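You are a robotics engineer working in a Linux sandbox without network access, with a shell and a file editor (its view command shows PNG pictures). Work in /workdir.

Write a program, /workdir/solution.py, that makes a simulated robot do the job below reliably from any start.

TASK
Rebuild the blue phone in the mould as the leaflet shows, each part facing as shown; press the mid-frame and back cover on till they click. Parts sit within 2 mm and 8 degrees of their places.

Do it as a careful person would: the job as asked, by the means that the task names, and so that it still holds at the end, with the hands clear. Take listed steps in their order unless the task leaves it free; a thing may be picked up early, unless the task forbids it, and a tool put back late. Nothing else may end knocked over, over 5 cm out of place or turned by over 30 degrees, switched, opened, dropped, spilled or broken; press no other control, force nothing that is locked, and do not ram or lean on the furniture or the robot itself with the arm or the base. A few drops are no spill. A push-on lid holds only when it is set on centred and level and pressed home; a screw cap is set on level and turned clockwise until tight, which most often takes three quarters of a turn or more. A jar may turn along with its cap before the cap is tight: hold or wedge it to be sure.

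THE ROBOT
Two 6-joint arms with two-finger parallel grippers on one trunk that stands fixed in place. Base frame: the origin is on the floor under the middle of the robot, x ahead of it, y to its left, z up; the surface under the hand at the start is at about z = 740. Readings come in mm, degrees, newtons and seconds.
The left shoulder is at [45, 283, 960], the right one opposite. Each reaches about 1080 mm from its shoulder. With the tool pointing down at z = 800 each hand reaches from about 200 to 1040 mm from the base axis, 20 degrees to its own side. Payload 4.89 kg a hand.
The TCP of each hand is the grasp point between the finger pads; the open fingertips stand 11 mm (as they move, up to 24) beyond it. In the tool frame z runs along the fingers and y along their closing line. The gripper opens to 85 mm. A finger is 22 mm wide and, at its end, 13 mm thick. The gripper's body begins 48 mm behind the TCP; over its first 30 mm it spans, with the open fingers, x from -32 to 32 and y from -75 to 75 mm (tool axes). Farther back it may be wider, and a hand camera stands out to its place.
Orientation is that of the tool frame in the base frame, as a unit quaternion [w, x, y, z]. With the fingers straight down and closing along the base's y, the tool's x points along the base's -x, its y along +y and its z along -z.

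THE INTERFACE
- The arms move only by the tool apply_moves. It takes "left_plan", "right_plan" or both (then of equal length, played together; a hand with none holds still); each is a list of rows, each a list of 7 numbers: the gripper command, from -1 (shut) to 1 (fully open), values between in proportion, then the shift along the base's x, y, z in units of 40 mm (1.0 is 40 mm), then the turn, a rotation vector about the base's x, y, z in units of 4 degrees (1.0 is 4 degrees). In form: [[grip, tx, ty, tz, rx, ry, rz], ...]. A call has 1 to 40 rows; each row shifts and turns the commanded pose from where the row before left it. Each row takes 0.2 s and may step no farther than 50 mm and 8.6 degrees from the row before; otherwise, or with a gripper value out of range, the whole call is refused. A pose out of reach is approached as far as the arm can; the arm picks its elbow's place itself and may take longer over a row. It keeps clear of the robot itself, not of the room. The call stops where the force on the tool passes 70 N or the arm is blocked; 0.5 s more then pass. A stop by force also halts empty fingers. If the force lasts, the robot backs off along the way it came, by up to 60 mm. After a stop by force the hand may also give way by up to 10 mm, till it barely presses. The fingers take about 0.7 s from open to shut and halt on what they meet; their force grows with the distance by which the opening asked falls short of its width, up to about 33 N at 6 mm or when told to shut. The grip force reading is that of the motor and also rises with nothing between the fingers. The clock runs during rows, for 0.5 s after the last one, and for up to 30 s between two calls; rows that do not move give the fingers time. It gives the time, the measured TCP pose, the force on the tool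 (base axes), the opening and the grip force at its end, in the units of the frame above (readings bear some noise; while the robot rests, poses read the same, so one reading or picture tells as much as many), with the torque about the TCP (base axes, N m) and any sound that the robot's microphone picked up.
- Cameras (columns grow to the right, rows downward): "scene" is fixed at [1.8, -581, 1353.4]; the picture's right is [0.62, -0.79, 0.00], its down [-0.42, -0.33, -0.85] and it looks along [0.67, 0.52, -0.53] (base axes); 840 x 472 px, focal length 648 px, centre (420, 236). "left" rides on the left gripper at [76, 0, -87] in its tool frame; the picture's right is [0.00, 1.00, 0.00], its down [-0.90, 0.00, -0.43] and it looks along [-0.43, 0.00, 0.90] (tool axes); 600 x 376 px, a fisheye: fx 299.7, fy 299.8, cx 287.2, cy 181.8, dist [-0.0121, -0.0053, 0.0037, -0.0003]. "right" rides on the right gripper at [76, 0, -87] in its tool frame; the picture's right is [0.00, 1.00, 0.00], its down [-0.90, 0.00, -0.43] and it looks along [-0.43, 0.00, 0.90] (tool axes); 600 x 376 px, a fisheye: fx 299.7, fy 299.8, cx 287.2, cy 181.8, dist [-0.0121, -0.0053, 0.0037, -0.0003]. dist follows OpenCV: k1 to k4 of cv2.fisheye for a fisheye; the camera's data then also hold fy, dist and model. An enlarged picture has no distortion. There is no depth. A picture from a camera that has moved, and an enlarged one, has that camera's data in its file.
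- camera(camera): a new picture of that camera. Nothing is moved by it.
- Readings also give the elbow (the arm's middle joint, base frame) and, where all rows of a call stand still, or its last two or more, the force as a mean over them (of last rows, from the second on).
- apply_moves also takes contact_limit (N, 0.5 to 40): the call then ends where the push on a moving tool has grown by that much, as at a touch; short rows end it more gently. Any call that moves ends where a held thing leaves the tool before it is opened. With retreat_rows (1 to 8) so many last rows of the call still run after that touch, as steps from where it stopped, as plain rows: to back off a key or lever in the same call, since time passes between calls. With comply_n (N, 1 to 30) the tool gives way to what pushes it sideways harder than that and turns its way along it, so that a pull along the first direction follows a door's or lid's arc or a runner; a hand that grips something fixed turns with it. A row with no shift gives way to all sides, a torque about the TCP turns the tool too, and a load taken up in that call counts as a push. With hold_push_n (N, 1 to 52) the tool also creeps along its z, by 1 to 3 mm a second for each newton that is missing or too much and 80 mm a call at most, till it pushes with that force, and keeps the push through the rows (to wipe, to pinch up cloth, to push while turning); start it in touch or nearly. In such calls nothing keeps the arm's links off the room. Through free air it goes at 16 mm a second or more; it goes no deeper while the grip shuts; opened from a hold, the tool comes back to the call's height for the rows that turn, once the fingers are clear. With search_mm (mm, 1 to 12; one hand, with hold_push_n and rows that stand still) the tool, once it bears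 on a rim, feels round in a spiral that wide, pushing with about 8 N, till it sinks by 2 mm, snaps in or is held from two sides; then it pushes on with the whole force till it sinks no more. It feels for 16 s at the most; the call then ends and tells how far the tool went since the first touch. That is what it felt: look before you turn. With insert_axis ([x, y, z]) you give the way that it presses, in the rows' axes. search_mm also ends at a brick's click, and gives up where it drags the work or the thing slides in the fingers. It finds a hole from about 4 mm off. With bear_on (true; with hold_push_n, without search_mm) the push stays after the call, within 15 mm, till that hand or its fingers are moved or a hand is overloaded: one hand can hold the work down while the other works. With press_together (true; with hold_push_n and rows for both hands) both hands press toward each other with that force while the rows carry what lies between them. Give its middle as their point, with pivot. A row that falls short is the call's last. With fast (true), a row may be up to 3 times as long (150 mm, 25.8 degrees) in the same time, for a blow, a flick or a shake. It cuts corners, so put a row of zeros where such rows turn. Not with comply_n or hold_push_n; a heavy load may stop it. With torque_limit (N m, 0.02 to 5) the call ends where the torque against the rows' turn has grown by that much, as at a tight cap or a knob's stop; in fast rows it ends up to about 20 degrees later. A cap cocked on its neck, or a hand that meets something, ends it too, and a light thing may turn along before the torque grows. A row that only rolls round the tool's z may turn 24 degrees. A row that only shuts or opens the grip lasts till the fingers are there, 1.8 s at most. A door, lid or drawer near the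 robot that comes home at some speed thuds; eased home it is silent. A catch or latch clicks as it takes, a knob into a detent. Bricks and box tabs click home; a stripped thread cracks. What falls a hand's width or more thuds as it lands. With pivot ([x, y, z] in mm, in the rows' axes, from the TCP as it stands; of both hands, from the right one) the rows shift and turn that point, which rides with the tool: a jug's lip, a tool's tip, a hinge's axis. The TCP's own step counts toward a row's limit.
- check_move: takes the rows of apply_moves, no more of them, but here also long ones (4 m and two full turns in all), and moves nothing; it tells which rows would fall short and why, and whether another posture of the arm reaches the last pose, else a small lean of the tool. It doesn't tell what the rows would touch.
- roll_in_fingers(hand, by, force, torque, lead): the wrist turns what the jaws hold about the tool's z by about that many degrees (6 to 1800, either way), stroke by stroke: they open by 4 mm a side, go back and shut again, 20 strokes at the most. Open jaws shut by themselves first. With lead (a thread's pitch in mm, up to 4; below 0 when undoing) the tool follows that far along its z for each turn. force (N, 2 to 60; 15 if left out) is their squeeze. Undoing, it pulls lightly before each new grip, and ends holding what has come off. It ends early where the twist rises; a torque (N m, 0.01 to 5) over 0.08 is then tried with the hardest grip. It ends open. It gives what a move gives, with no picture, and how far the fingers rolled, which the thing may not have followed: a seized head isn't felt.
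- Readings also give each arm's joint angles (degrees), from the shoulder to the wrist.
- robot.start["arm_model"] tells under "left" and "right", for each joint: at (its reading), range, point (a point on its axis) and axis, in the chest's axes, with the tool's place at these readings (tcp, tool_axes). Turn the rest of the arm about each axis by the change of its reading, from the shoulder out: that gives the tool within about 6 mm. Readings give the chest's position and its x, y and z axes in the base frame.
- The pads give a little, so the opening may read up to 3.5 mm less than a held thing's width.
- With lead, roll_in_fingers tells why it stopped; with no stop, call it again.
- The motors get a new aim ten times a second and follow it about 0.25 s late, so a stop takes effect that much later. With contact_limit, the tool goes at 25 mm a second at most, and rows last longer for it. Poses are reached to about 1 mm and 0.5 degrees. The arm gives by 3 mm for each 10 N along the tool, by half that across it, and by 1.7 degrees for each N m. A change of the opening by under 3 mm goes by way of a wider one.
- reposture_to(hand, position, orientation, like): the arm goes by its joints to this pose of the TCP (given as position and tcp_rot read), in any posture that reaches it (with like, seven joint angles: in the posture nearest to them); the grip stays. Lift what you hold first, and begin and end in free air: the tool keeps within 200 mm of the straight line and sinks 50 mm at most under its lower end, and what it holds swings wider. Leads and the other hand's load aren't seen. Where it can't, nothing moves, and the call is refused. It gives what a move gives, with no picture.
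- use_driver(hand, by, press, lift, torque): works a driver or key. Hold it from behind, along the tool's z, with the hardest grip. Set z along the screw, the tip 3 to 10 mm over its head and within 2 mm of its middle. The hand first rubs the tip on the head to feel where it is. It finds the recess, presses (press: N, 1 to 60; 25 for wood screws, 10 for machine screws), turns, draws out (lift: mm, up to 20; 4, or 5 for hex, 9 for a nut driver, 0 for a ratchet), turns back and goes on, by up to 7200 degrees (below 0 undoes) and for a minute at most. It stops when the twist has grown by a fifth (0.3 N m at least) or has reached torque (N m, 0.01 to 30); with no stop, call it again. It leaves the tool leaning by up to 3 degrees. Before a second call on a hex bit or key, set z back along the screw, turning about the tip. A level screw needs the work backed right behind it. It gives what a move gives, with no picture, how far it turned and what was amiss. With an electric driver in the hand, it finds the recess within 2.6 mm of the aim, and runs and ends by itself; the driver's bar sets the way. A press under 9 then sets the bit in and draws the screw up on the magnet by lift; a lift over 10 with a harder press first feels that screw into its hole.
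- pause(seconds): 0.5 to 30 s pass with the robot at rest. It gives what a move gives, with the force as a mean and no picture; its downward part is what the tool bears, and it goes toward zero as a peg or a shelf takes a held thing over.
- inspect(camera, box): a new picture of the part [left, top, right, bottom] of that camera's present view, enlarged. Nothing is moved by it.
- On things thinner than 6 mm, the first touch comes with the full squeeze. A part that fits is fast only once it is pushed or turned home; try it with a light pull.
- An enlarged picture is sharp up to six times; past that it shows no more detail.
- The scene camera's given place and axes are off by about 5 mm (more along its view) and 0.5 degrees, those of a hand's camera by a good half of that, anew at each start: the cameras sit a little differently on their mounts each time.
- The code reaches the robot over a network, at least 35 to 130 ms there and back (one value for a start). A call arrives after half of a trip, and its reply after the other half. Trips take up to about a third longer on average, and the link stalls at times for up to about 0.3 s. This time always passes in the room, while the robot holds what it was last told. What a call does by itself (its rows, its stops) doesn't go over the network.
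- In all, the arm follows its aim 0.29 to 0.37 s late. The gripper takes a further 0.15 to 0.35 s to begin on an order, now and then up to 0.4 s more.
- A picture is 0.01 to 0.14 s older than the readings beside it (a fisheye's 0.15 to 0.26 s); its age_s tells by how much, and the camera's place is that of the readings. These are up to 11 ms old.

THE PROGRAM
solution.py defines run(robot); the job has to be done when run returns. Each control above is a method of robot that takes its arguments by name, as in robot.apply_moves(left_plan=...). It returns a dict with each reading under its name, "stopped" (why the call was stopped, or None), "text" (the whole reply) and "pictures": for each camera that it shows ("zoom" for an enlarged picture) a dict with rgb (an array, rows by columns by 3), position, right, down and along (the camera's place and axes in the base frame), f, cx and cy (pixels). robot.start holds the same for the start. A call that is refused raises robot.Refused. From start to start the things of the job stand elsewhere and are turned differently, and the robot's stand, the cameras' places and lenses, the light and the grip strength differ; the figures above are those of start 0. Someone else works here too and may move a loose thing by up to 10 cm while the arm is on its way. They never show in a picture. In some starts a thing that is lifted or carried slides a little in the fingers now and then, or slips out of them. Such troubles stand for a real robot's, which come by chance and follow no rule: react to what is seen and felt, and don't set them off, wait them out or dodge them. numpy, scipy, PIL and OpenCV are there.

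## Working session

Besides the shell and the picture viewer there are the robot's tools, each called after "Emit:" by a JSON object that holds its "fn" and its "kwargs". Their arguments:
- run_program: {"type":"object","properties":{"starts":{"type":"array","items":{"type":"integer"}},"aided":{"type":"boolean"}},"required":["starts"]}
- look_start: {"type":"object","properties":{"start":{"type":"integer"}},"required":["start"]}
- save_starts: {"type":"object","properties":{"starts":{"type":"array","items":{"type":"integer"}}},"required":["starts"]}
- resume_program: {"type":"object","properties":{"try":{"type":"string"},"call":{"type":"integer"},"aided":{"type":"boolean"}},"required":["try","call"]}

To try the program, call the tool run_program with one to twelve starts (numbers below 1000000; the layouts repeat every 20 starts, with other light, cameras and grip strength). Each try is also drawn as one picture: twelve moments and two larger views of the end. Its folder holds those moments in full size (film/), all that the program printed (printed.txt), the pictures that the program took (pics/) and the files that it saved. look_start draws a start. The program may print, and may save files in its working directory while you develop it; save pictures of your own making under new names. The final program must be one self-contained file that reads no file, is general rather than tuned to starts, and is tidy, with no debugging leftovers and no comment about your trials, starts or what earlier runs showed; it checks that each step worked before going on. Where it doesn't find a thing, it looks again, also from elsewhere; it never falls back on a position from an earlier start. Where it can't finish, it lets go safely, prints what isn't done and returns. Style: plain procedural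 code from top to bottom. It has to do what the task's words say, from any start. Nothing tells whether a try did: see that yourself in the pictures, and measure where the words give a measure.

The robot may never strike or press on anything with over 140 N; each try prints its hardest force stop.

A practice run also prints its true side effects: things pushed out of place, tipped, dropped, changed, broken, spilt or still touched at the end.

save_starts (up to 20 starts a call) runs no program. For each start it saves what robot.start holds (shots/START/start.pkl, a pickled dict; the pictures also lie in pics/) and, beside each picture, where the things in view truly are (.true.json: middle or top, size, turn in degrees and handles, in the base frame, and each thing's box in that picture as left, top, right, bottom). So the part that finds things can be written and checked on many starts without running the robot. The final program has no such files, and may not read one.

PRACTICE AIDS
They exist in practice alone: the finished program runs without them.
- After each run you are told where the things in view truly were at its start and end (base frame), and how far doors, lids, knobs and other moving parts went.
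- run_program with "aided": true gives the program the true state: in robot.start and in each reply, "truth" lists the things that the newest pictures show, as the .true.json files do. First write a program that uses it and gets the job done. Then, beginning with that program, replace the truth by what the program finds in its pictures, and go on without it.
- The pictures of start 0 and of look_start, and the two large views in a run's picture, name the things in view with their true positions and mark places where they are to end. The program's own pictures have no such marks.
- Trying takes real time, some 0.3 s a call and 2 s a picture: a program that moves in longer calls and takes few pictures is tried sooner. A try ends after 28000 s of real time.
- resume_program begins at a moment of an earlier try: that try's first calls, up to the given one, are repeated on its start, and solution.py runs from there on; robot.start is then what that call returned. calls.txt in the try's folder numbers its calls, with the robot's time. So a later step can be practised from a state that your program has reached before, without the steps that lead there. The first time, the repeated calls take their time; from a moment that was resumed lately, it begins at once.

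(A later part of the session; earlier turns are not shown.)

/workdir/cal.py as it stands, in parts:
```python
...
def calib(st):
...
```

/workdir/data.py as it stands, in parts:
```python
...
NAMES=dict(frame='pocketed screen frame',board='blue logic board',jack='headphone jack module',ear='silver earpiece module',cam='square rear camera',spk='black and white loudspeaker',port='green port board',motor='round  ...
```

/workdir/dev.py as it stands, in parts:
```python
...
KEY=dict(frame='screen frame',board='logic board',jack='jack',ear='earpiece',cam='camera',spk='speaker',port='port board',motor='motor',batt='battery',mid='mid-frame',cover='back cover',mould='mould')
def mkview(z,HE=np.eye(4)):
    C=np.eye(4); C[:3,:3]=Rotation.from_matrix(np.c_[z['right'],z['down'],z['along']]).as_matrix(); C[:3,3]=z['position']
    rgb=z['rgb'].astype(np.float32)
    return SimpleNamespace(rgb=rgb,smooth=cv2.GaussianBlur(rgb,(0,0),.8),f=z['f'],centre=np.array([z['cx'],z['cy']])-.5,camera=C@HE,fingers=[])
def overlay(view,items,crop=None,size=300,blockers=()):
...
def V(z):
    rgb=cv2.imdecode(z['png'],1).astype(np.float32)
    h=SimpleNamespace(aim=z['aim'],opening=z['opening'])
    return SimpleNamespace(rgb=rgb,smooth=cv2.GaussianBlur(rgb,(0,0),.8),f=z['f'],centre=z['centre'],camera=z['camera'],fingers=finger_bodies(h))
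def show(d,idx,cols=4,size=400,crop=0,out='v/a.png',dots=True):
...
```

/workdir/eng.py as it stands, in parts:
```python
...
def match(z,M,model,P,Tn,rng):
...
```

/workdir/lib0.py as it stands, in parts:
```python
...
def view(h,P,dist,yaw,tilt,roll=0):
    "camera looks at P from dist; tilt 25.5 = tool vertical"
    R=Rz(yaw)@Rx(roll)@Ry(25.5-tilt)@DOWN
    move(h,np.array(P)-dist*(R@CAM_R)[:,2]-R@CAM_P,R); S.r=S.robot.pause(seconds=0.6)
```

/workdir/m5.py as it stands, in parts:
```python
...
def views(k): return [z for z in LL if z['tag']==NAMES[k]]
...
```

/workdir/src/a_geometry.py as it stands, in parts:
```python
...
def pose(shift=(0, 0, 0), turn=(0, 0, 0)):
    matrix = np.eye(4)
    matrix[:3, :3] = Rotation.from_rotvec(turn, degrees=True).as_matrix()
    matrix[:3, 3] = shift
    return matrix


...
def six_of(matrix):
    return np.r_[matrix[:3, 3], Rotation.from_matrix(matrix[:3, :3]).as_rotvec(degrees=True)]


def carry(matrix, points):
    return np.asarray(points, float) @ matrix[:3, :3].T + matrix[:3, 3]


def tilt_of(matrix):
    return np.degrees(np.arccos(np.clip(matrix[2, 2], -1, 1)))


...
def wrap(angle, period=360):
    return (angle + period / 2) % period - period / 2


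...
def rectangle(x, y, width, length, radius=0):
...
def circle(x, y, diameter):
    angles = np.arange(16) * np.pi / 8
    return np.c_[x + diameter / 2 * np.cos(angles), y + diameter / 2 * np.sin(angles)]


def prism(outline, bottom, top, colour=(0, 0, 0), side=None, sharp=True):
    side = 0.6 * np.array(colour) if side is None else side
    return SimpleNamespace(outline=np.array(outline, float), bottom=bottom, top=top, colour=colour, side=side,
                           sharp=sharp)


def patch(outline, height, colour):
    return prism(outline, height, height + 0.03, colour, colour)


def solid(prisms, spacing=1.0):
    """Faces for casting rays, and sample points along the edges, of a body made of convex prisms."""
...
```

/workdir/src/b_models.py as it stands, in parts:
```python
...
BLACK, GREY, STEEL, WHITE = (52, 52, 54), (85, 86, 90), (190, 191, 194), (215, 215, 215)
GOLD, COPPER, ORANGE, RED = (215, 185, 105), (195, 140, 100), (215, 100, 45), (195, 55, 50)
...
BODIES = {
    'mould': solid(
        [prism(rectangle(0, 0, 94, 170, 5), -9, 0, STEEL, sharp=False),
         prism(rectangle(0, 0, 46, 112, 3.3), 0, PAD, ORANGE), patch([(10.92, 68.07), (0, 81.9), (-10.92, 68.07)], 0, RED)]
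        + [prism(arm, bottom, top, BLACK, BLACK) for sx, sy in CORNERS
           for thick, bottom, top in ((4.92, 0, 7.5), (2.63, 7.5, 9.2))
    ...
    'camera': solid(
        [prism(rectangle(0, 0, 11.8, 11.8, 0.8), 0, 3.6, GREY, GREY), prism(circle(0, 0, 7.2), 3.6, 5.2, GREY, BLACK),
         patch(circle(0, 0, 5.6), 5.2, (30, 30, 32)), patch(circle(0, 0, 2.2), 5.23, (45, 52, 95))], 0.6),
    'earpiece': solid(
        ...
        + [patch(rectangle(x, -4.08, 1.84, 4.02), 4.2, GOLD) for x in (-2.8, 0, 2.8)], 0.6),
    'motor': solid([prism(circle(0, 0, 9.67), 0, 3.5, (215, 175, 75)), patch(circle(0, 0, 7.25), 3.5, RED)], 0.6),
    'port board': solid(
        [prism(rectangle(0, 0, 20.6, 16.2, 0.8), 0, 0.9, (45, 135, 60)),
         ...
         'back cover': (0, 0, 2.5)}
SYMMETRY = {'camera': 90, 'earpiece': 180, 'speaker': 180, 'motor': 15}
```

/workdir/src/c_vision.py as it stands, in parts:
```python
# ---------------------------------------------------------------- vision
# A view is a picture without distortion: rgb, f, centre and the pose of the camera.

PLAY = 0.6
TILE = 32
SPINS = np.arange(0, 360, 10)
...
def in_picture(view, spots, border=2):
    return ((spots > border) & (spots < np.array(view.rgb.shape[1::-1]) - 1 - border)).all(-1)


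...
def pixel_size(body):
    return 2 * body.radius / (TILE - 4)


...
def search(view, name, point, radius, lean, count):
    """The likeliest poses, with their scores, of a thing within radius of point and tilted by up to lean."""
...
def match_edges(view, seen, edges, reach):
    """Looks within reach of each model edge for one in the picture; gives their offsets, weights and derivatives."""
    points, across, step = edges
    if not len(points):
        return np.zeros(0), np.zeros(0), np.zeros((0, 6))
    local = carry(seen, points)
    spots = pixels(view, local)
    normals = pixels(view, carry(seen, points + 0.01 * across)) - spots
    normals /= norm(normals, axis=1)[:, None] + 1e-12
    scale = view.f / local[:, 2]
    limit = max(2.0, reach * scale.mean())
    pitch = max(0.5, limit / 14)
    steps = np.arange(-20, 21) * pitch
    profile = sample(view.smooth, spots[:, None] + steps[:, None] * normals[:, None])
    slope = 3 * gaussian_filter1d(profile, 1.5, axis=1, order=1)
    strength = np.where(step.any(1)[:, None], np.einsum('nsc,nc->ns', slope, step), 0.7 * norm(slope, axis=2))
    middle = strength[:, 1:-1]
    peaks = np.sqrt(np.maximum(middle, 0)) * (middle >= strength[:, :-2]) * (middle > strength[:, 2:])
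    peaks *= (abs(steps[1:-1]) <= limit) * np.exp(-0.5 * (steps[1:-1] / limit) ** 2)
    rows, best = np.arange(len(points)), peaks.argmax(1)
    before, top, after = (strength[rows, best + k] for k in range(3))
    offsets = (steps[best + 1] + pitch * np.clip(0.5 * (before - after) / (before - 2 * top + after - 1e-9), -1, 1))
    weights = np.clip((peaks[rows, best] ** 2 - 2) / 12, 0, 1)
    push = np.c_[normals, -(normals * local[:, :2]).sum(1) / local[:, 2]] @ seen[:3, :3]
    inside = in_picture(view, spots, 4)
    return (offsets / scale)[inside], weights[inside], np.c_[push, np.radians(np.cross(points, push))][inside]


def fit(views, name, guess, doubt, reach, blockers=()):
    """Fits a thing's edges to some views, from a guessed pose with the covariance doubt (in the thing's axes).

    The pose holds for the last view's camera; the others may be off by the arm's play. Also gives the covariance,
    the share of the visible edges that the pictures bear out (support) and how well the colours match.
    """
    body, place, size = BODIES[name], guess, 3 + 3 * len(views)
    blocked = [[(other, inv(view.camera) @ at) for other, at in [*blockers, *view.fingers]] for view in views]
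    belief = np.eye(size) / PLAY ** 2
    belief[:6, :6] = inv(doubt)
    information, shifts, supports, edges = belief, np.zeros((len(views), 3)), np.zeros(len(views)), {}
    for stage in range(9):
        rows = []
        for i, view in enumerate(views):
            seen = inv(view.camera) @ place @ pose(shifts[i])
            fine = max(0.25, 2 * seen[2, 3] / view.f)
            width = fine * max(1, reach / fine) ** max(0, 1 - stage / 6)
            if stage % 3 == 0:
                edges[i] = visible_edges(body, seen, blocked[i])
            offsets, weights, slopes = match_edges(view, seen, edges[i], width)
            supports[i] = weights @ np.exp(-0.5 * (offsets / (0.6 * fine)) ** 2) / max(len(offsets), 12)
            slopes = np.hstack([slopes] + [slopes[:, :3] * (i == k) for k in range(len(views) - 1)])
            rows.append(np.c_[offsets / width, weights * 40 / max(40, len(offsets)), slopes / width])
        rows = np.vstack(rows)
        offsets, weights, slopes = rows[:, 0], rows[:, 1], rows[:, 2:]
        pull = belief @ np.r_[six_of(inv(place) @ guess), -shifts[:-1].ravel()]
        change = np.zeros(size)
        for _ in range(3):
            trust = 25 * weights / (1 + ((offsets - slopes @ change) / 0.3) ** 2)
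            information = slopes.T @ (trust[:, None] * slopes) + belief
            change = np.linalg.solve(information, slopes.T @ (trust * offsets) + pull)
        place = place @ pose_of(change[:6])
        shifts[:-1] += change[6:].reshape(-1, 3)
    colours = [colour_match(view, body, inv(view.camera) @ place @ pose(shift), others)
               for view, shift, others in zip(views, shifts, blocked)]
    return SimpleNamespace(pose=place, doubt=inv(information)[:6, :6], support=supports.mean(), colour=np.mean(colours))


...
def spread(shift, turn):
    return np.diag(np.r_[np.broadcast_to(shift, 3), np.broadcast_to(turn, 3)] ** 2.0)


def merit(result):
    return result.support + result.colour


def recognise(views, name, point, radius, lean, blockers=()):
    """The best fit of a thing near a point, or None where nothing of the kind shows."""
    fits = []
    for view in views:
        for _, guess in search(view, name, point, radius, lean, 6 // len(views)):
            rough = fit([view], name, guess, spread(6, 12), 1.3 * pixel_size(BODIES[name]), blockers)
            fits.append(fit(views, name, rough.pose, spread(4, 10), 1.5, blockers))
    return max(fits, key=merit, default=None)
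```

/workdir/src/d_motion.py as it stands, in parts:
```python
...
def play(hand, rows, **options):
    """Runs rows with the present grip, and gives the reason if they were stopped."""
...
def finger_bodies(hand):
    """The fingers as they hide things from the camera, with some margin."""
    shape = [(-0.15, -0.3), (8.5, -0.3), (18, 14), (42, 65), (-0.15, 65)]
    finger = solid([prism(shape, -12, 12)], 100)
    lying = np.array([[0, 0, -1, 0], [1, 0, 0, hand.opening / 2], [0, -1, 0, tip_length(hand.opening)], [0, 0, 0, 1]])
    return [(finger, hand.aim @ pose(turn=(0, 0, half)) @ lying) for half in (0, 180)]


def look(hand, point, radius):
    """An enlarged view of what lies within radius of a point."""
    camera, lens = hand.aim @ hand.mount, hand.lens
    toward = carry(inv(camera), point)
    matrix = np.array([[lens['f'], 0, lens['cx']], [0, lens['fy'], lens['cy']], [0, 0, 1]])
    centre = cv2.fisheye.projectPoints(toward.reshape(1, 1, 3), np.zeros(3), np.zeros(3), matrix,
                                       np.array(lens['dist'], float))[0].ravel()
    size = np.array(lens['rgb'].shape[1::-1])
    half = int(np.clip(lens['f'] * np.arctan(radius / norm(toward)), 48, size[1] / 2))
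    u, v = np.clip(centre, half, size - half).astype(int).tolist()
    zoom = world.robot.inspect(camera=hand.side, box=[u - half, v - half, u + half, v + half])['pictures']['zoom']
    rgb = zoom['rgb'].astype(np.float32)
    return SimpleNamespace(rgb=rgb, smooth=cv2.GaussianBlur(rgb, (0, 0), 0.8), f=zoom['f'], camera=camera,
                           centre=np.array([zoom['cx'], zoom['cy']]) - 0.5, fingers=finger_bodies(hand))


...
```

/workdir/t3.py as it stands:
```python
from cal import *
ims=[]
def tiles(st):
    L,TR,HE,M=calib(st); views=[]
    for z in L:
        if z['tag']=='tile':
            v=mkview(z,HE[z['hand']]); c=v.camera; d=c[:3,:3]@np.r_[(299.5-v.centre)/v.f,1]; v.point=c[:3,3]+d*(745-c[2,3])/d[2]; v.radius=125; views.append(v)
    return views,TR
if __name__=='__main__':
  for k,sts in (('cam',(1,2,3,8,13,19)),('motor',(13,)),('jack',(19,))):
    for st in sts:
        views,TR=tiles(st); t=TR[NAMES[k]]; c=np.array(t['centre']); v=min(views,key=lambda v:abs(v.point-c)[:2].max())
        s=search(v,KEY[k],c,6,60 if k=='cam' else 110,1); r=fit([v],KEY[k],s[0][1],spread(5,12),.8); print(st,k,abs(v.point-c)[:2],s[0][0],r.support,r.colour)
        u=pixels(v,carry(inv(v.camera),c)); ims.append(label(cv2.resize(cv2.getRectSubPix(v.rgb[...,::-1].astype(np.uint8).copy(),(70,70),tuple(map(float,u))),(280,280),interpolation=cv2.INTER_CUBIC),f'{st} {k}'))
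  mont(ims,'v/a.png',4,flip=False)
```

View /workdir/v/a.png

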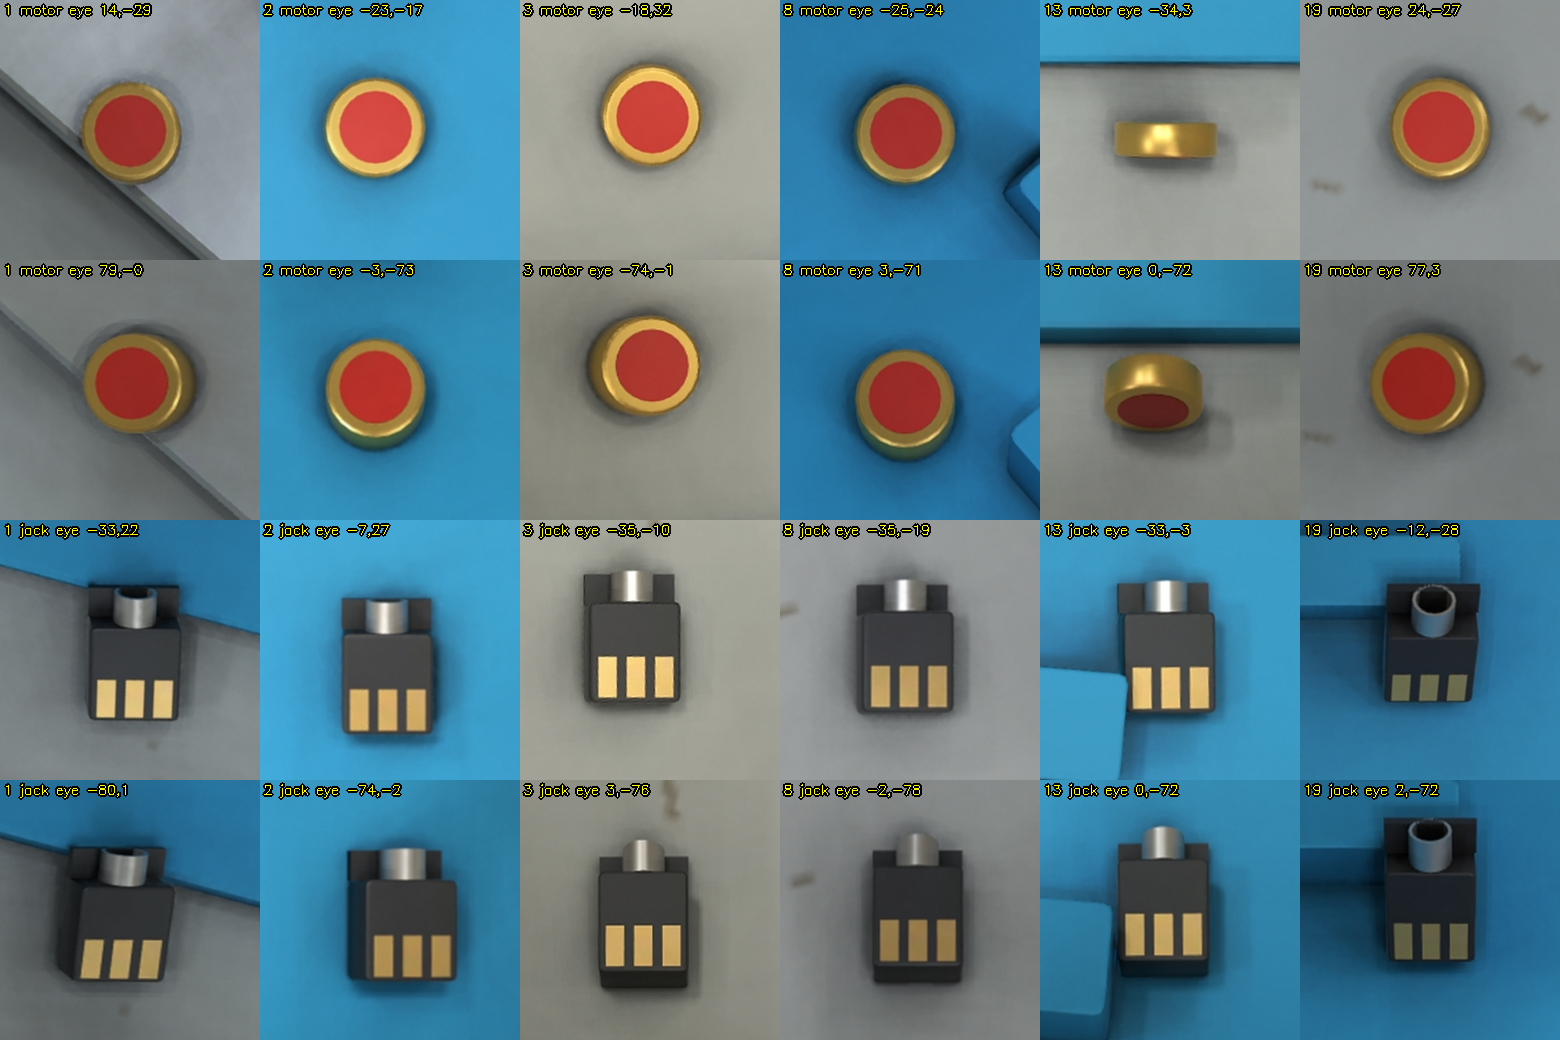

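```bash
cd /workdir && cp -r src src_old && python - <<'E'
import re
def sub(f,a,b):
    s=open(f).read(); assert s.count(a)==1,(f,a,s.count(a)); open(f,'w').write(s.replace(a,b))
f='src/b_models.py'
sub(f,"""        [prism(rectangle(0, 0, 11.8, 11.8, 0.8), 0, 3.6, GREY, GREY), prism(circle(0, 0, 7.2), 3.6, 5.2, GREY, BLACK),
         patch(circle(0, 0, 5.6), 5.2, (30, 30, 32)), patch(circle(0, 0, 2.2), 5.23, (45, 52, 95))], 0.6),""",
"""        [prism(rectangle(0, 0, 11.8, 11.8, 0.8), 0, 3.6, (68, 68, 70), (105, 100, 95)),
         prism(rectangle(-5.3, 0, 1.2, 10.6), 3.6, 3.63, (150, 150, 150), sharp=False),
         prism(rectangle(0, -5.3, 10.6, 1.2), 3.6, 3.63, (150, 150, 150), sharp=False),
         prism(circle(0, 0, 7.2), 3.6, 5.2, (105, 106, 110), (40, 40, 42)),
         patch(circle(0, 0, 5.6), 5.2, (48, 48, 52)), patch(circle(0, 0, 2.2), 5.23, (58, 64, 110))], 0.6),""")
sub(f,"""    'motor': solid([prism(circle(0, 0, 9.67), 0, 3.5, (215, 175, 75)), patch(circle(0, 0, 7.25), 3.5, RED)], 0.6),""",
"""    'motor': solid(
        [prism(circle(0, 0, 9.67), 0, 3.5, (200, 160, 75), (155, 120, 50)), patch(circle(0, 0, 7.25), 3.5, RED)], 0.6),""")
sub(f,"SYMMETRY = {'camera': 90, 'earpiece'","SYMMETRY = {'earpiece'")
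f='src/c_vision.py'
sub(f,"""# A view is a picture without distortion: rgb, f, centre and the pose of the camera.

PLAY = 0.6
""","""# A view is a picture without distortion: rgb, f, centre, the pose of the camera and how far that may be off (play).

""")
sub(f,"may be off by the arm's play.","may be off by their play.")
sub(f,"np.eye(size) / PLAY ** 2","np.eye(size) / views[0].play ** 2")
s=open(f).read(); s=s[:s.index('def recognise(')]+'''def crossing(views, points):
    """Where the rays from the views' cameras through these points come closest."""
    rays = [point - view.camera[:3, 3] for view, point in zip(views, points)]
    across = [1.0001 * np.eye(3) - np.outer(ray, ray) / (ray @ ray) for ray in rays]
    return np.linalg.solve(sum(across), sum(matrix @ point for matrix, point in zip(across, points)))


def recognise(views, name, point, radius, lean, blockers=()):
    """The best fit of a thing near a point, or None where nothing of the kind shows."""
    body, fits = BODIES[name], []
    roughs = [[fit([view], name, guess, spread(6, 12), 1.3 * pixel_size(body))
               for _, guess in search(view, name, point, radius, lean, 3)] for view in views]
    if not all(roughs):
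        return None
    for i, rough in [(i, rough) for i in range(len(views)) for rough in roughs[i]]:
        middles = [carry((rough if k == i else max(roughs[k], key=merit)).pose, body.middle) for k in range(len(views))]
        guess = pose(crossing(views, middles) - middles[i]) @ rough.pose
        fits.append(fit(views, name, guess, spread(2, 10), 1.5, blockers))
    best = max(fits, key=merit).pose
    fits += [fit(views, name, best @ pose(turn=(0, 0, spin)), spread(2, 10), 1.5, blockers) for spin in (90, 180, 270)]
    return max(fits, key=merit)


'''
open(f,'w').write(s)
sub('src/d_motion.py',"centre=np.array([zoom['cx'], zoom['cy']]) - 0.5, fingers=finger_bodies(hand))","centre=np.array([zoom['cx'], zoom['cy']]) - 0.5, play=0.6, fingers=finger_bodies(hand))")
s=open('dev.py').read().replace("fingers=[])","fingers=[],play=.6)").replace("fingers=finger_bodies(h))","fingers=finger_bodies(h),play=.6)"); open('dev.py','w').write(s)
E
cat > t1.py <<'E'
from cal import *
neg='neg' in sys.argv
for st in [int(a) for a in sys.argv[1:] if a.isdigit()]:
    L,TR,HE,M=calib(st)
    for k in NAMES:
        Vs=[mkview(z,HE[z['hand']]) for z in L if z['tag']==k]; t=TR[NAMES[k]]; c=np.array(t['centre'],float); p=c.copy(); p[2]=745
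        t0=time.time(); r=recognise(Vs,KEY[k],p,18,60 if t['tilt']<70 else 180); dt=time.time()-t0
        s=f"{st} {k} s{r.support:.2f} c{r.colour:.2f} t{tilt_of(r.pose):.0f}/{t['tilt']} y{wrap(np.degrees(np.arctan2(r.pose[1,0],r.pose[0,0]))-t['yaw']):.0f} {carry(r.pose,BODIES[KEY[k]].middle)-c} {dt:.1f}s"
        if neg:
            N=[]
            for o in NAMES:
                if o!=k and BODIES[KEY[o]].radius<BODIES[KEY[k]].radius*1.5:
                    q=recognise(Vs,KEY[o],p,18,60)
                    if q and norm(carry(q.pose,BODIES[KEY[o]].middle)-TR[NAMES[o]]['centre'])>8: N.append((merit(q),f'{o} s{q.support:.2f} c{q.colour:.2f}'))
            s+=' | '+' | '.join(x[1] for x in sorted(N)[::-1][:3])
        print(s,flush=True)
E
export OMP_NUM_THREADS=1; (python t1.py 1 2 3 > o1.txt &  python t1.py 8 13 19 > o2.txt; wait); cat o1.txt o2.txt; python t3.py
```

```text
1 frame s0.96 c0.87 t0/0 y-0 [ 0.05 -0.59 -0.46] 2.9s
1 board s0.87 c0.85 t1/0 y1 [ 0.88 -0.15  0.67] 2.0s
1 jack s0.75 c0.85 t15/16 y-0 [-0.71 -0.66 -0.91] 2.7s
1 ear s0.83 c0.93 t1/0 y1 [-0.93  0.66  0.59] 1.9s
1 cam s0.79 c0.68 t0/0 y-0 [-1.44  0.45  2.42] 2.3s
1 spk s0.87 c0.90 t1/0 y0 [ 0.3  -0.32  2.38] 2.0s
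1 port s0.87 c0.67 t0/0 y1 [-0.4   0.04  0.77] 2.7s
1 motor s0.85 c0.89 t1/0 y45 [-0.77 -1.5   0.89] 1.9s
1 batt s0.81 c0.87 t13/14 y1 [0.38 1.42 0.94] 2.1s
1 mid s0.94 c0.95 t2/2 y-0 [-0.57 -1.68  0.08] 1.8s
1 cover s0.77 c0.36 t7/7 y-0 [ 0.32 -1.33  0.73] 1.7s
2 frame s0.94 c0.87 t9/9 y-0 [ 1.05 -0.28 -1.46] 2.0s
2 board s0.81 c0.77 t26/25 y0 [-0.08  0.24 -0.55] 1.8s
2 jack s0.86 c0.85 t0/0 y-0 [0.6  0.06 1.76] 2.1s
2 ear s0.92 c0.95 t2/0 y0 [-0.7  -0.45  1.21] 1.7s
2 cam s0.88 c0.77 t1/0 y-0 [-1.25 -0.62  0.24] 2.1s
2 spk s0.92 c0.95 t1/0 y1 [-1.57 -0.03  0.07] 1.9s
2 port s0.92 c0.78 t0/0 y0 [ 1.34 -0.58  0.36] 1.9s
2 motor s0.89 c0.83 t1/0 y171 [-2.15 -0.28  2.24] 1.6s
2 batt s0.90 c0.88 t1/0 y0 [ 0.88 -0.7   0.95] 1.5s
2 mid s0.95 c0.91 t3/3 y1 [ 1.44  0.69 -0.18] 1.3s
2 cover s0.82 c0.75 t8/7 y-0 [ 1.4  -0.07  2.63] 1.4s
3 frame s0.93 c0.88 t6/6 y0 [ 0.45 -0.15  1.39] 2.4s
3 board s0.93 c0.86 t2/0 y-0 [0.63 0.55 1.43] 1.6s
3 jack s0.85 c0.90 t1/0 y-0 [-0.6  -0.33 -0.66] 1.8s
3 ear s0.87 c0.93 t2/0 y1 [-0.14  0.98 -1.61] 1.5s
3 cam s0.86 c0.69 t1/0 y-1 [-1.23  0.04 -1.06] 1.8s
3 spk s0.93 c0.95 t1/0 y180 [-0.63  0.27  1.15] 1.8s
3 port s0.88 c0.69 t0/0 y-0 [-0.56 -0.56  0.64] 1.9s
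3 motor s0.77 c0.90 t4/0 y176 [-2.56 -1.11  1.14] 1.5s
3 batt s0.94 c0.88 t1/0 y0 [1.41 0.27 1.04] 1.8s
3 mid s0.90 c0.95 t0/0 y0 [ 1.12 -0.31  0.61] 1.5s
3 cover s0.79 c0.46 t11/8 y-0 [ 0.8   0.06 -1.74] 1.3s
8 frame s0.93 c0.88 t5/5 y0 [ 1.6   1.42 -0.15] 2.9s
8 board s0.79 c0.83 t2/0 y-0 [-1.3  -0.94 -0.  ] 2.0s
8 jack s0.83 c0.88 t0/0 y-0 [ 0.62 -0.5   0.73] 2.3s
8 ear s0.91 c0.91 t2/0 y-0 [-1.07 -0.25  0.07] 1.8s
8 cam s0.82 c0.73 t1/0 y-0 [-0.79 -0.17  0.89] 2.5s
8 spk s0.90 c0.96 t1/0 y-179 [-0.6   0.1   2.28] 2.3s
8 port s0.89 c0.79 t25/26 y0 [-0.44 -0.26  0.95] 3.1s
8 motor s0.88 c0.79 t1/0 y-15 [-1.8  -1.39  1.25] 1.7s
8 batt s0.92 c0.86 t3/4 y-0 [-0.58 -0.25  0.28] 1.8s
8 mid s0.93 c0.93 t2/2 y0 [ 0.51 -1.1  -1.73] 1.8s
8 cover s0.89 c0.54 t1/0 y0 [-1.06 -1.82  1.34] 1.6s
13 frame s0.97 c0.88 t4/4 y-0 [-2.13 -0.63  0.64] 2.0s
13 board s0.68 c0.81 t15/15 y0 [ 0.54 -1.81 -1.2 ] 1.8s
13 jack s0.82 c0.83 t0/0 y0 [-0.61 -0.33  2.01] 2.0s
13 ear s0.86 c0.85 t2/0 y180 [ 0.05 -1.55 -0.26] 1.8s
13 cam s0.85 c0.74 t2/0 y0 [-3.08  0.88  1.38] 1.7s
13 spk s0.90 c0.93 t1/0 y1 [0.35 0.43 1.27] 2.3s
13 port s0.93 c0.64 t0/0 y0 [-2.73 -0.62  0.93] 1.9s
13 motor s0.56 c0.37 t89/90 y-1 [-1.68  0.28 -1.47] 4.7s
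13 batt s0.92 c0.87 t12/12 y0 [-0.73  0.97  0.33] 1.6s
13 mid s0.88 c0.92 t5/5 y-0 [ 0.45 -2.31 -0.28] 1.3s
13 cover s0.78 c0.69 t10/10 y-0 [-0.23 -0.29  1.34] 1.5s
19 frame s0.94 c0.86 t0/0 y-0 [ 1.31 -0.08  1.04] 2.1s
19 board s0.91 c0.82 t1/0 y-0 [-0.13  0.32  0.47] 1.5s
19 jack s0.68 c0.57 t58/58 y0 [ 1.48 -0.08  0.69] 1.5s
19 ear s0.89 c0.95 t2/0 y-180 [-0.81 -0.24 -3.56] 1.5s
19 cam s0.85 c0.70 t1/0 y0 [-0.38 -1.41 -0.78] 1.6s
19 spk s0.90 c0.92 t0/0 y0 [ 0.22 -1.36  2.29] 1.6s
19 port s0.91 c0.69 t0/0 y-0 [-0.08  0.56 -0.61] 2.0s
19 motor s0.86 c0.88 t1/0 y157 [-0.28 -1.63  3.34] 1.4s
19 batt s0.88 c0.83 t17/17 y-0 [0.11 2.   0.88] 1.4s
19 mid s0.91 c0.94 t5/4 y-0 [-0.86  1.   -0.5 ] 1.3s
19 cover s0.76 c0.44 t0/2 y0 [-0.2  -0.81  0.82] 1.3s
1 cam [ 3.78 64.32] 0.5889466 0.6806755255725558 0.4618776869830752
2 cam [85.12 94.48] 0.635549 0.6448027975414943 0.36443488271154945
3 cam [73.04 46.65] 0.79619193 0.7452021025684866 0.6573060324705655
8 cam [114.19  38.99] 0.9549033 0.8066345115520062 0.7535747738968703
13 cam [53.39  2.43] 0.93163115 0.7495716995773007 0.7433301434478138
19 cam [100.82  87.91] 0.72155875 0.7054432596727426 0.5541154990481301
13 motor [86.03 24.92] 0.34247097 0.194508778471409 -0.0515536896692258
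19 jack [35.81 32.93] 0.7191551 0.6546712070769174 0.47249454897633314
```

```bash
cd /workdir && python - <<'E'
def sub(f,a,b):
    s=open(f).read(); assert s.count(a)==1,(f,a,s.count(a)); open(f,'w').write(s.replace(a,b))
f='src/c_vision.py'
sub(f,"np.zeros((0, 6))","np.zeros((0, 7))")
sub(f,"""    inside = in_picture(view, spots, 4)
    return (offsets / scale)[inside], weights[inside], np.c_[push, np.radians(np.cross(points, push))][inside]""",
"""    slopes = np.c_[push, np.radians(np.cross(points, push)), (push * points).sum(1)]
    inside = in_picture(view, spots, 4)
    return (offsets / scale)[inside], weights[inside], slopes[inside]""")
sub(f,"""    The pose holds for the last view's camera; the others may be off by their play. Also gives the covariance,
    the share of the visible edges that the pictures bear out (support) and how well the colours match.""",
"""    The pose holds for the last view's camera; the others may be off by their play, and the model by a little in size.
    Also gives the share of the visible edges that the pictures bear out (support) and how well the colours match.""")
sub(f,"guess, 3 + 3 * len(views)","guess, 4 + 3 * len(views)")
sub(f,"""    belief[:6, :6] = inv(doubt)
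    information, shifts, supports, edges = belief, np.zeros((len(views), 3)), np.zeros(len(views)), {}""",
"""    belief[:6, :6], belief[6, 6] = inv(doubt), (body.radius / 0.1) ** 2
    shifts, supports, edges = np.zeros((len(views), 3)), np.zeros(len(views)), {}""")
sub(f,"six_of(inv(place) @ guess), -shifts","six_of(inv(place) @ guess), 0, -shifts")
sub(f,"change[6:].reshape","change[7:].reshape")
sub(f,"pose=place, doubt=inv(information)[:6, :6], support","pose=place, support")
E
export OMP_NUM_THREADS=1; (python t1.py neg 1 3 13 > o1.txt &  python t1.py neg 8 19 2 > o2.txt; wait); cat o1.txt o2.txt
```

```text
1 frame s0.96 c0.87 t0/0 y-0 [ 0.01 -0.59 -0.34] 2.6s | cam s0.32 c0.50 | ear s0.33 c0.37 | batt s0.49 c0.16
1 board s0.87 c0.85 t1/0 y1 [ 0.92 -0.1   0.53] 1.7s | cam s0.27 c0.31 | jack s0.25 c0.22 | batt s0.22 c0.24
1 jack s0.64 c0.85 t15/16 y-0 [ 0.65 -0.32 -3.72] 1.4s | cam s0.15 c0.59 | ear s0.17 c0.27 | spk s0.12 c0.06
1 ear s0.80 c0.92 t2/0 y-179 [-0.65 -0.35  2.81] 1.4s | cam s0.34 c0.33 | jack s0.24 c0.27 | spk s0.26 c-0.11
1 cam s0.81 c0.68 t1/0 y-0 [-1.4   0.15  3.01] 1.7s | spk s0.11 c0.36 | ear s0.41 c0.02 | jack s0.29 c0.11
1 spk s0.76 c0.90 t2/0 y-178 [-0.66  1.11 -1.2 ] 1.5s | ear s0.21 c0.37 | jack s0.15 c0.41 | cam s0.24 c0.09
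1 port s0.81 c0.68 t0/0 y1 [-0.19  0.46 -0.28] 1.8s | cam s0.46 c0.53 | motor s0.56 c0.08 | jack s0.33 c0.18
1 motor s0.77 c0.91 t3/0 y-100 [ 0.7  -0.32 -2.7 ] 1.4s | 
1 batt s0.83 c0.87 t13/14 y1 [0.38 1.43 0.95] 1.3s | spk s0.39 c0.65 | jack s0.39 c0.44 | ear s0.54 c0.21
1 mid s0.94 c0.95 t2/2 y-0 [-0.48 -1.59 -0.27] 1.2s | ear s0.18 c0.60 | cam s0.29 c0.44 | jack s0.15 c0.33
1 cover s0.77 c0.36 t7/7 y-0 [ 0.32 -1.33  0.74] 1.1s | board s0.06 c-0.09 | mid s0.11 c-0.30 | frame s0.07 c-0.26
3 frame s0.92 c0.88 t6/6 y0 [ 0.42 -0.2   1.58] 1.8s | spk s0.39 c0.38 | batt s0.43 c0.27 | board s0.37 c0.25
3 board s0.93 c0.86 t2/0 y-0 [0.65 0.55 1.4 ] 1.4s | ear s0.75 c-0.00 | jack s0.30 c0.42 | spk s0.30 c0.32
3 jack s0.74 c0.90 t1/0 y-0 [-0.91  0.87 -3.25] 1.7s | cam s0.16 c0.53 | ear s0.16 c0.30 | spk s0.10 c0.24
3 ear s0.83 c0.92 t2/0 y-179 [-0.15  1.59 -2.88] 1.3s | cam s0.24 c0.45 | spk s0.20 c0.42 | jack s0.17 c0.11
3 cam s0.85 c0.70 t1/0 y-1 [-1.35 -0.11 -0.66] 1.7s | jack s0.28 c0.54 | spk s0.28 c0.30 | ear s0.27 c0.15
3 spk s0.87 c0.95 t1/0 y-180 [-0.37  0.85 -0.21] 1.5s | cam s0.34 c0.80 | jack s0.24 c0.55 | ear s0.21 c0.47
3 port s0.87 c0.70 t0/0 y-0 [-0.62 -0.33  0.12] 1.6s | jack s0.24 c0.30 | cam s0.10 c0.13 | motor s0.45 c-0.28
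3 motor s0.75 c0.90 t4/0 y109 [-2.53 -0.42 -0.32] 1.3s | 
3 batt s0.93 c0.87 t0/0 y0 [1.34 0.19 1.3 ] 1.2s | jack s0.33 c0.48 | ear s0.45 c0.22 | spk s0.35 c0.17
3 mid s0.88 c0.95 t0/0 y0 [ 1.12 -0.12  0.11] 1.1s | cam s0.31 c0.44 | ear s0.16 c0.48 | jack s0.19 c0.36
3 cover s0.79 c0.46 t11/8 y-0 [ 0.81  0.06 -1.76] 1.2s | board s0.20 c-0.02 | mid s0.03 c-0.01 | batt s0.05 c-0.10
13 frame s0.97 c0.87 t4/4 y-0 [-2.13 -0.65  0.72] 1.7s | cam s0.40 c0.61 | batt s0.44 c0.28 | spk s0.32 c0.34
13 board s0.66 c0.81 t15/15 y0 [ 0.66 -1.67 -1.63] 1.4s | motor s0.40 c0.29 | jack s0.24 c0.34 | cam s0.28 c0.28
13 jack s0.82 c0.83 t0/0 y0 [-0.63 -0.13  1.57] 1.4s | ear s0.26 c0.18 | cam s0.16 c0.24 | spk s0.19 c-0.01
13 ear s0.74 c0.85 t2/0 y-180 [ 0.88 -0.66 -2.87] 1.3s | cam s0.20 c0.47 | jack s0.22 c0.31 | spk s0.30 c0.12
13 cam s0.83 c0.75 t2/0 y0 [-3.4   0.53  2.38] 1.3s | jack s0.17 c0.51 | ear s0.35 c0.20 | spk s0.26 c0.09
13 spk s0.86 c0.93 t1/0 y-179 [ 0.39  1.06 -0.01] 1.9s | ear s0.27 c0.41 | jack s0.15 c0.44 | cam s0.22 c0.15
13 port s0.82 c0.63 t0/0 y0 [-2.82 -1.29  2.41] 1.7s | ear s0.32 c0.31 | cam s0.25 c0.36 | jack s0.30 c0.13
13 motor s0.51 c0.39 t88/90 y-0 [-1.64 -1.34  1.75] 3.9s | 
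13 batt s0.91 c0.87 t12/12 y0 [-0.79  0.91  0.53] 1.2s | spk s0.42 c0.54 | ear s0.56 c0.21 | jack s0.43 c0.32
13 mid s0.88 c0.92 t5/5 y-0 [ 0.44 -2.26 -0.43] 1.1s | cam s0.20 c0.55 | ear s0.16 c0.59 | jack s0.15 c0.34
13 cover s0.78 c0.68 t10/10 y-0 [-0.23 -0.33  1.45] 1.3s | batt s0.11 c0.19 | frame s0.23 c-0.10 | board s0.03 c0.05
8 frame s0.92 c0.88 t5/5 y0 [ 1.52  1.51 -0.53] 2.6s | batt s0.61 c0.28 | spk s0.37 c0.46 | board s0.44 c0.20
8 board s0.79 c0.83 t2/0 y-0 [-1.34 -0.94  0.09] 1.4s | spk s0.30 c0.54 | jack s0.28 c0.45 | motor s0.33 c0.34
8 jack s0.78 c0.88 t0/0 y-0 [ 0.88  0.34 -1.15] 1.8s | cam s0.39 c0.68 | ear s0.15 c0.29 | spk s0.11 c0.29
8 ear s0.91 c0.91 t2/0 y-0 [-1.06 -0.22  0.01] 1.4s | cam s0.25 c0.55 | jack s0.16 c0.55 | spk s0.12 c-0.03
8 cam s0.82 c0.73 t1/0 y-0 [-0.73 -0.05  0.6 ] 1.7s | jack s0.29 c0.32 | ear s0.40 c0.19 | spk s0.17 c-0.16
8 spk s0.80 c0.94 t1/0 y-179 [-1.22 -0.36  3.96] 1.8s | ear s0.27 c0.48 | cam s0.13 c0.61 | jack s0.22 c0.40
8 port s0.86 c0.79 t25/26 y0 [-0.15 -0.05  0.18] 1.8s | jack s0.28 c0.09 | ear s0.38 c-0.10 | cam s0.32 c-0.17
8 motor s0.73 c0.85 t1/0 y18 [-0.75 -0.06 -2.31] 1.3s | 
8 batt s0.92 c0.86 t3/4 y-0 [-0.57 -0.23  0.25] 1.2s | ear s0.54 c0.28 | jack s0.32 c0.43 | spk s0.33 c0.25
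8 mid s0.93 c0.93 t2/2 y0 [ 0.51 -1.07 -1.8 ] 1.2s | cam s0.25 c0.53 | ear s0.18 c0.49 | jack s0.27 c0.39
8 cover s0.89 c0.54 t1/0 y0 [-1.07 -1.76  1.17] 1.2s | board s0.02 c0.11 | mid s0.16 c-0.28 | frame s0.03 c-0.20
19 frame s0.94 c0.86 t0/0 y-0 [ 1.31 -0.1   1.08] 1.7s | batt s0.63 c0.31 | motor s0.55 c0.02 | cam s0.15 c0.40
19 board s0.91 c0.82 t1/0 y-0 [-0.23  0.31  0.72] 1.4s | spk s0.37 c0.29 | jack s0.32 c0.21 | ear s0.55 c-0.08
19 jack s0.62 c0.55 t57/58 y0 [ 0.54 -0.11  2.7 ] 1.3s | cam s0.18 c0.18 | spk s0.19 c0.01 | ear s0.17 c-0.03
19 ear s0.89 c0.95 t2/0 y0 [-0.77 -0.45 -3.12] 1.3s | jack s0.27 c0.40 | spk s0.15 c0.42 | cam s0.20 c0.23
19 cam s0.83 c0.69 t1/0 y1 [-0.26 -0.72 -2.22] 1.4s | ear s0.32 c0.08 | jack s0.25 c0.09 | spk s0.17 c0.10
19 spk s0.79 c0.93 t1/0 y-179 [ 0.59 -0.21 -0.2 ] 1.3s | ear s0.27 c0.48 | jack s0.21 c0.52 | cam s0.23 c0.19
19 port s0.85 c0.70 t0/0 y-0 [ 0.4   0.54 -1.72] 1.7s | cam s0.34 c0.54 | ear s0.26 c0.38 | jack s0.27 c0.32
19 motor s0.85 c0.89 t1/0 y157 [-0.1  -1.36  2.67] 1.3s | 
19 batt s0.84 c0.83 t17/17 y-0 [0.11 1.79 1.41] 1.3s | ear s0.64 c0.18 | cam s0.41 c0.31 | jack s0.43 c0.21
19 mid s0.91 c0.94 t5/4 y-0 [-0.86  0.98 -0.45] 1.1s | cam s0.24 c0.55 | ear s0.18 c0.59 | jack s0.25 c0.40
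19 cover s0.76 c0.44 t0/2 y0 [-0.2  -0.81  0.82] 1.2s | board s0.09 c0.18 | mid s0.23 c-0.22 | batt s0.05 c-0.05
2 frame s0.94 c0.87 t9/9 y-0 [ 1.05 -0.28 -1.47] 1.8s | spk s0.38 c0.32 | mid s0.41 c0.19 | batt s0.41 c0.16
2 board s0.80 c0.78 t26/25 y0 [-0.02  0.4  -0.98] 1.4s | jack s0.26 c0.42 | batt s0.12 c0.24 | ear s0.24 c0.09
2 jack s0.82 c0.84 t0/0 y0 [ 0.29 -0.57  3.23] 1.7s | cam s0.41 c0.25 | ear s0.33 c0.05 | spk s0.20 c-0.05
2 ear s0.90 c0.95 t2/0 y180 [-0.52 -0.02  0.17] 1.5s | cam s0.29 c0.51 | jack s0.22 c0.54 | spk s0.20 c0.17
2 cam s0.87 c0.77 t1/0 y-0 [-1.04 -0.36 -0.51] 1.6s | jack s0.19 c0.46 | ear s0.30 c0.32 | spk s0.36 c0.26
2 spk s0.77 c0.94 t1/0 y-179 [-0.94  0.74 -2.17] 1.6s | cam s0.31 c0.79 | jack s0.22 c0.50 | ear s0.26 c0.44
2 port s0.91 c0.78 t0/0 y0 [ 1.37 -0.42 -0.01] 1.7s | cam s0.35 c0.33 | jack s0.29 c0.19 | spk s0.25 c0.03
2 motor s0.80 c0.87 t1/0 y175 [-1.16  0.86 -1.03] 1.3s | 
2 batt s0.90 c0.88 t1/0 y0 [ 0.87 -0.72  1.01] 1.2s | jack s0.33 c0.26 | ear s0.32 c0.22 | cam s0.17 c0.36
2 mid s0.95 c0.91 t3/3 y1 [ 1.44  0.7  -0.19] 1.2s | spk s0.37 c0.47 | ear s0.35 c0.35 | cam s0.24 c0.44
2 cover s0.82 c0.76 t8/7 y-0 [ 1.4  -0.04  2.53] 1.3s | board s0.10 c0.13 | batt s0.08 c0.13 | frame s0.11 c-0.02
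```

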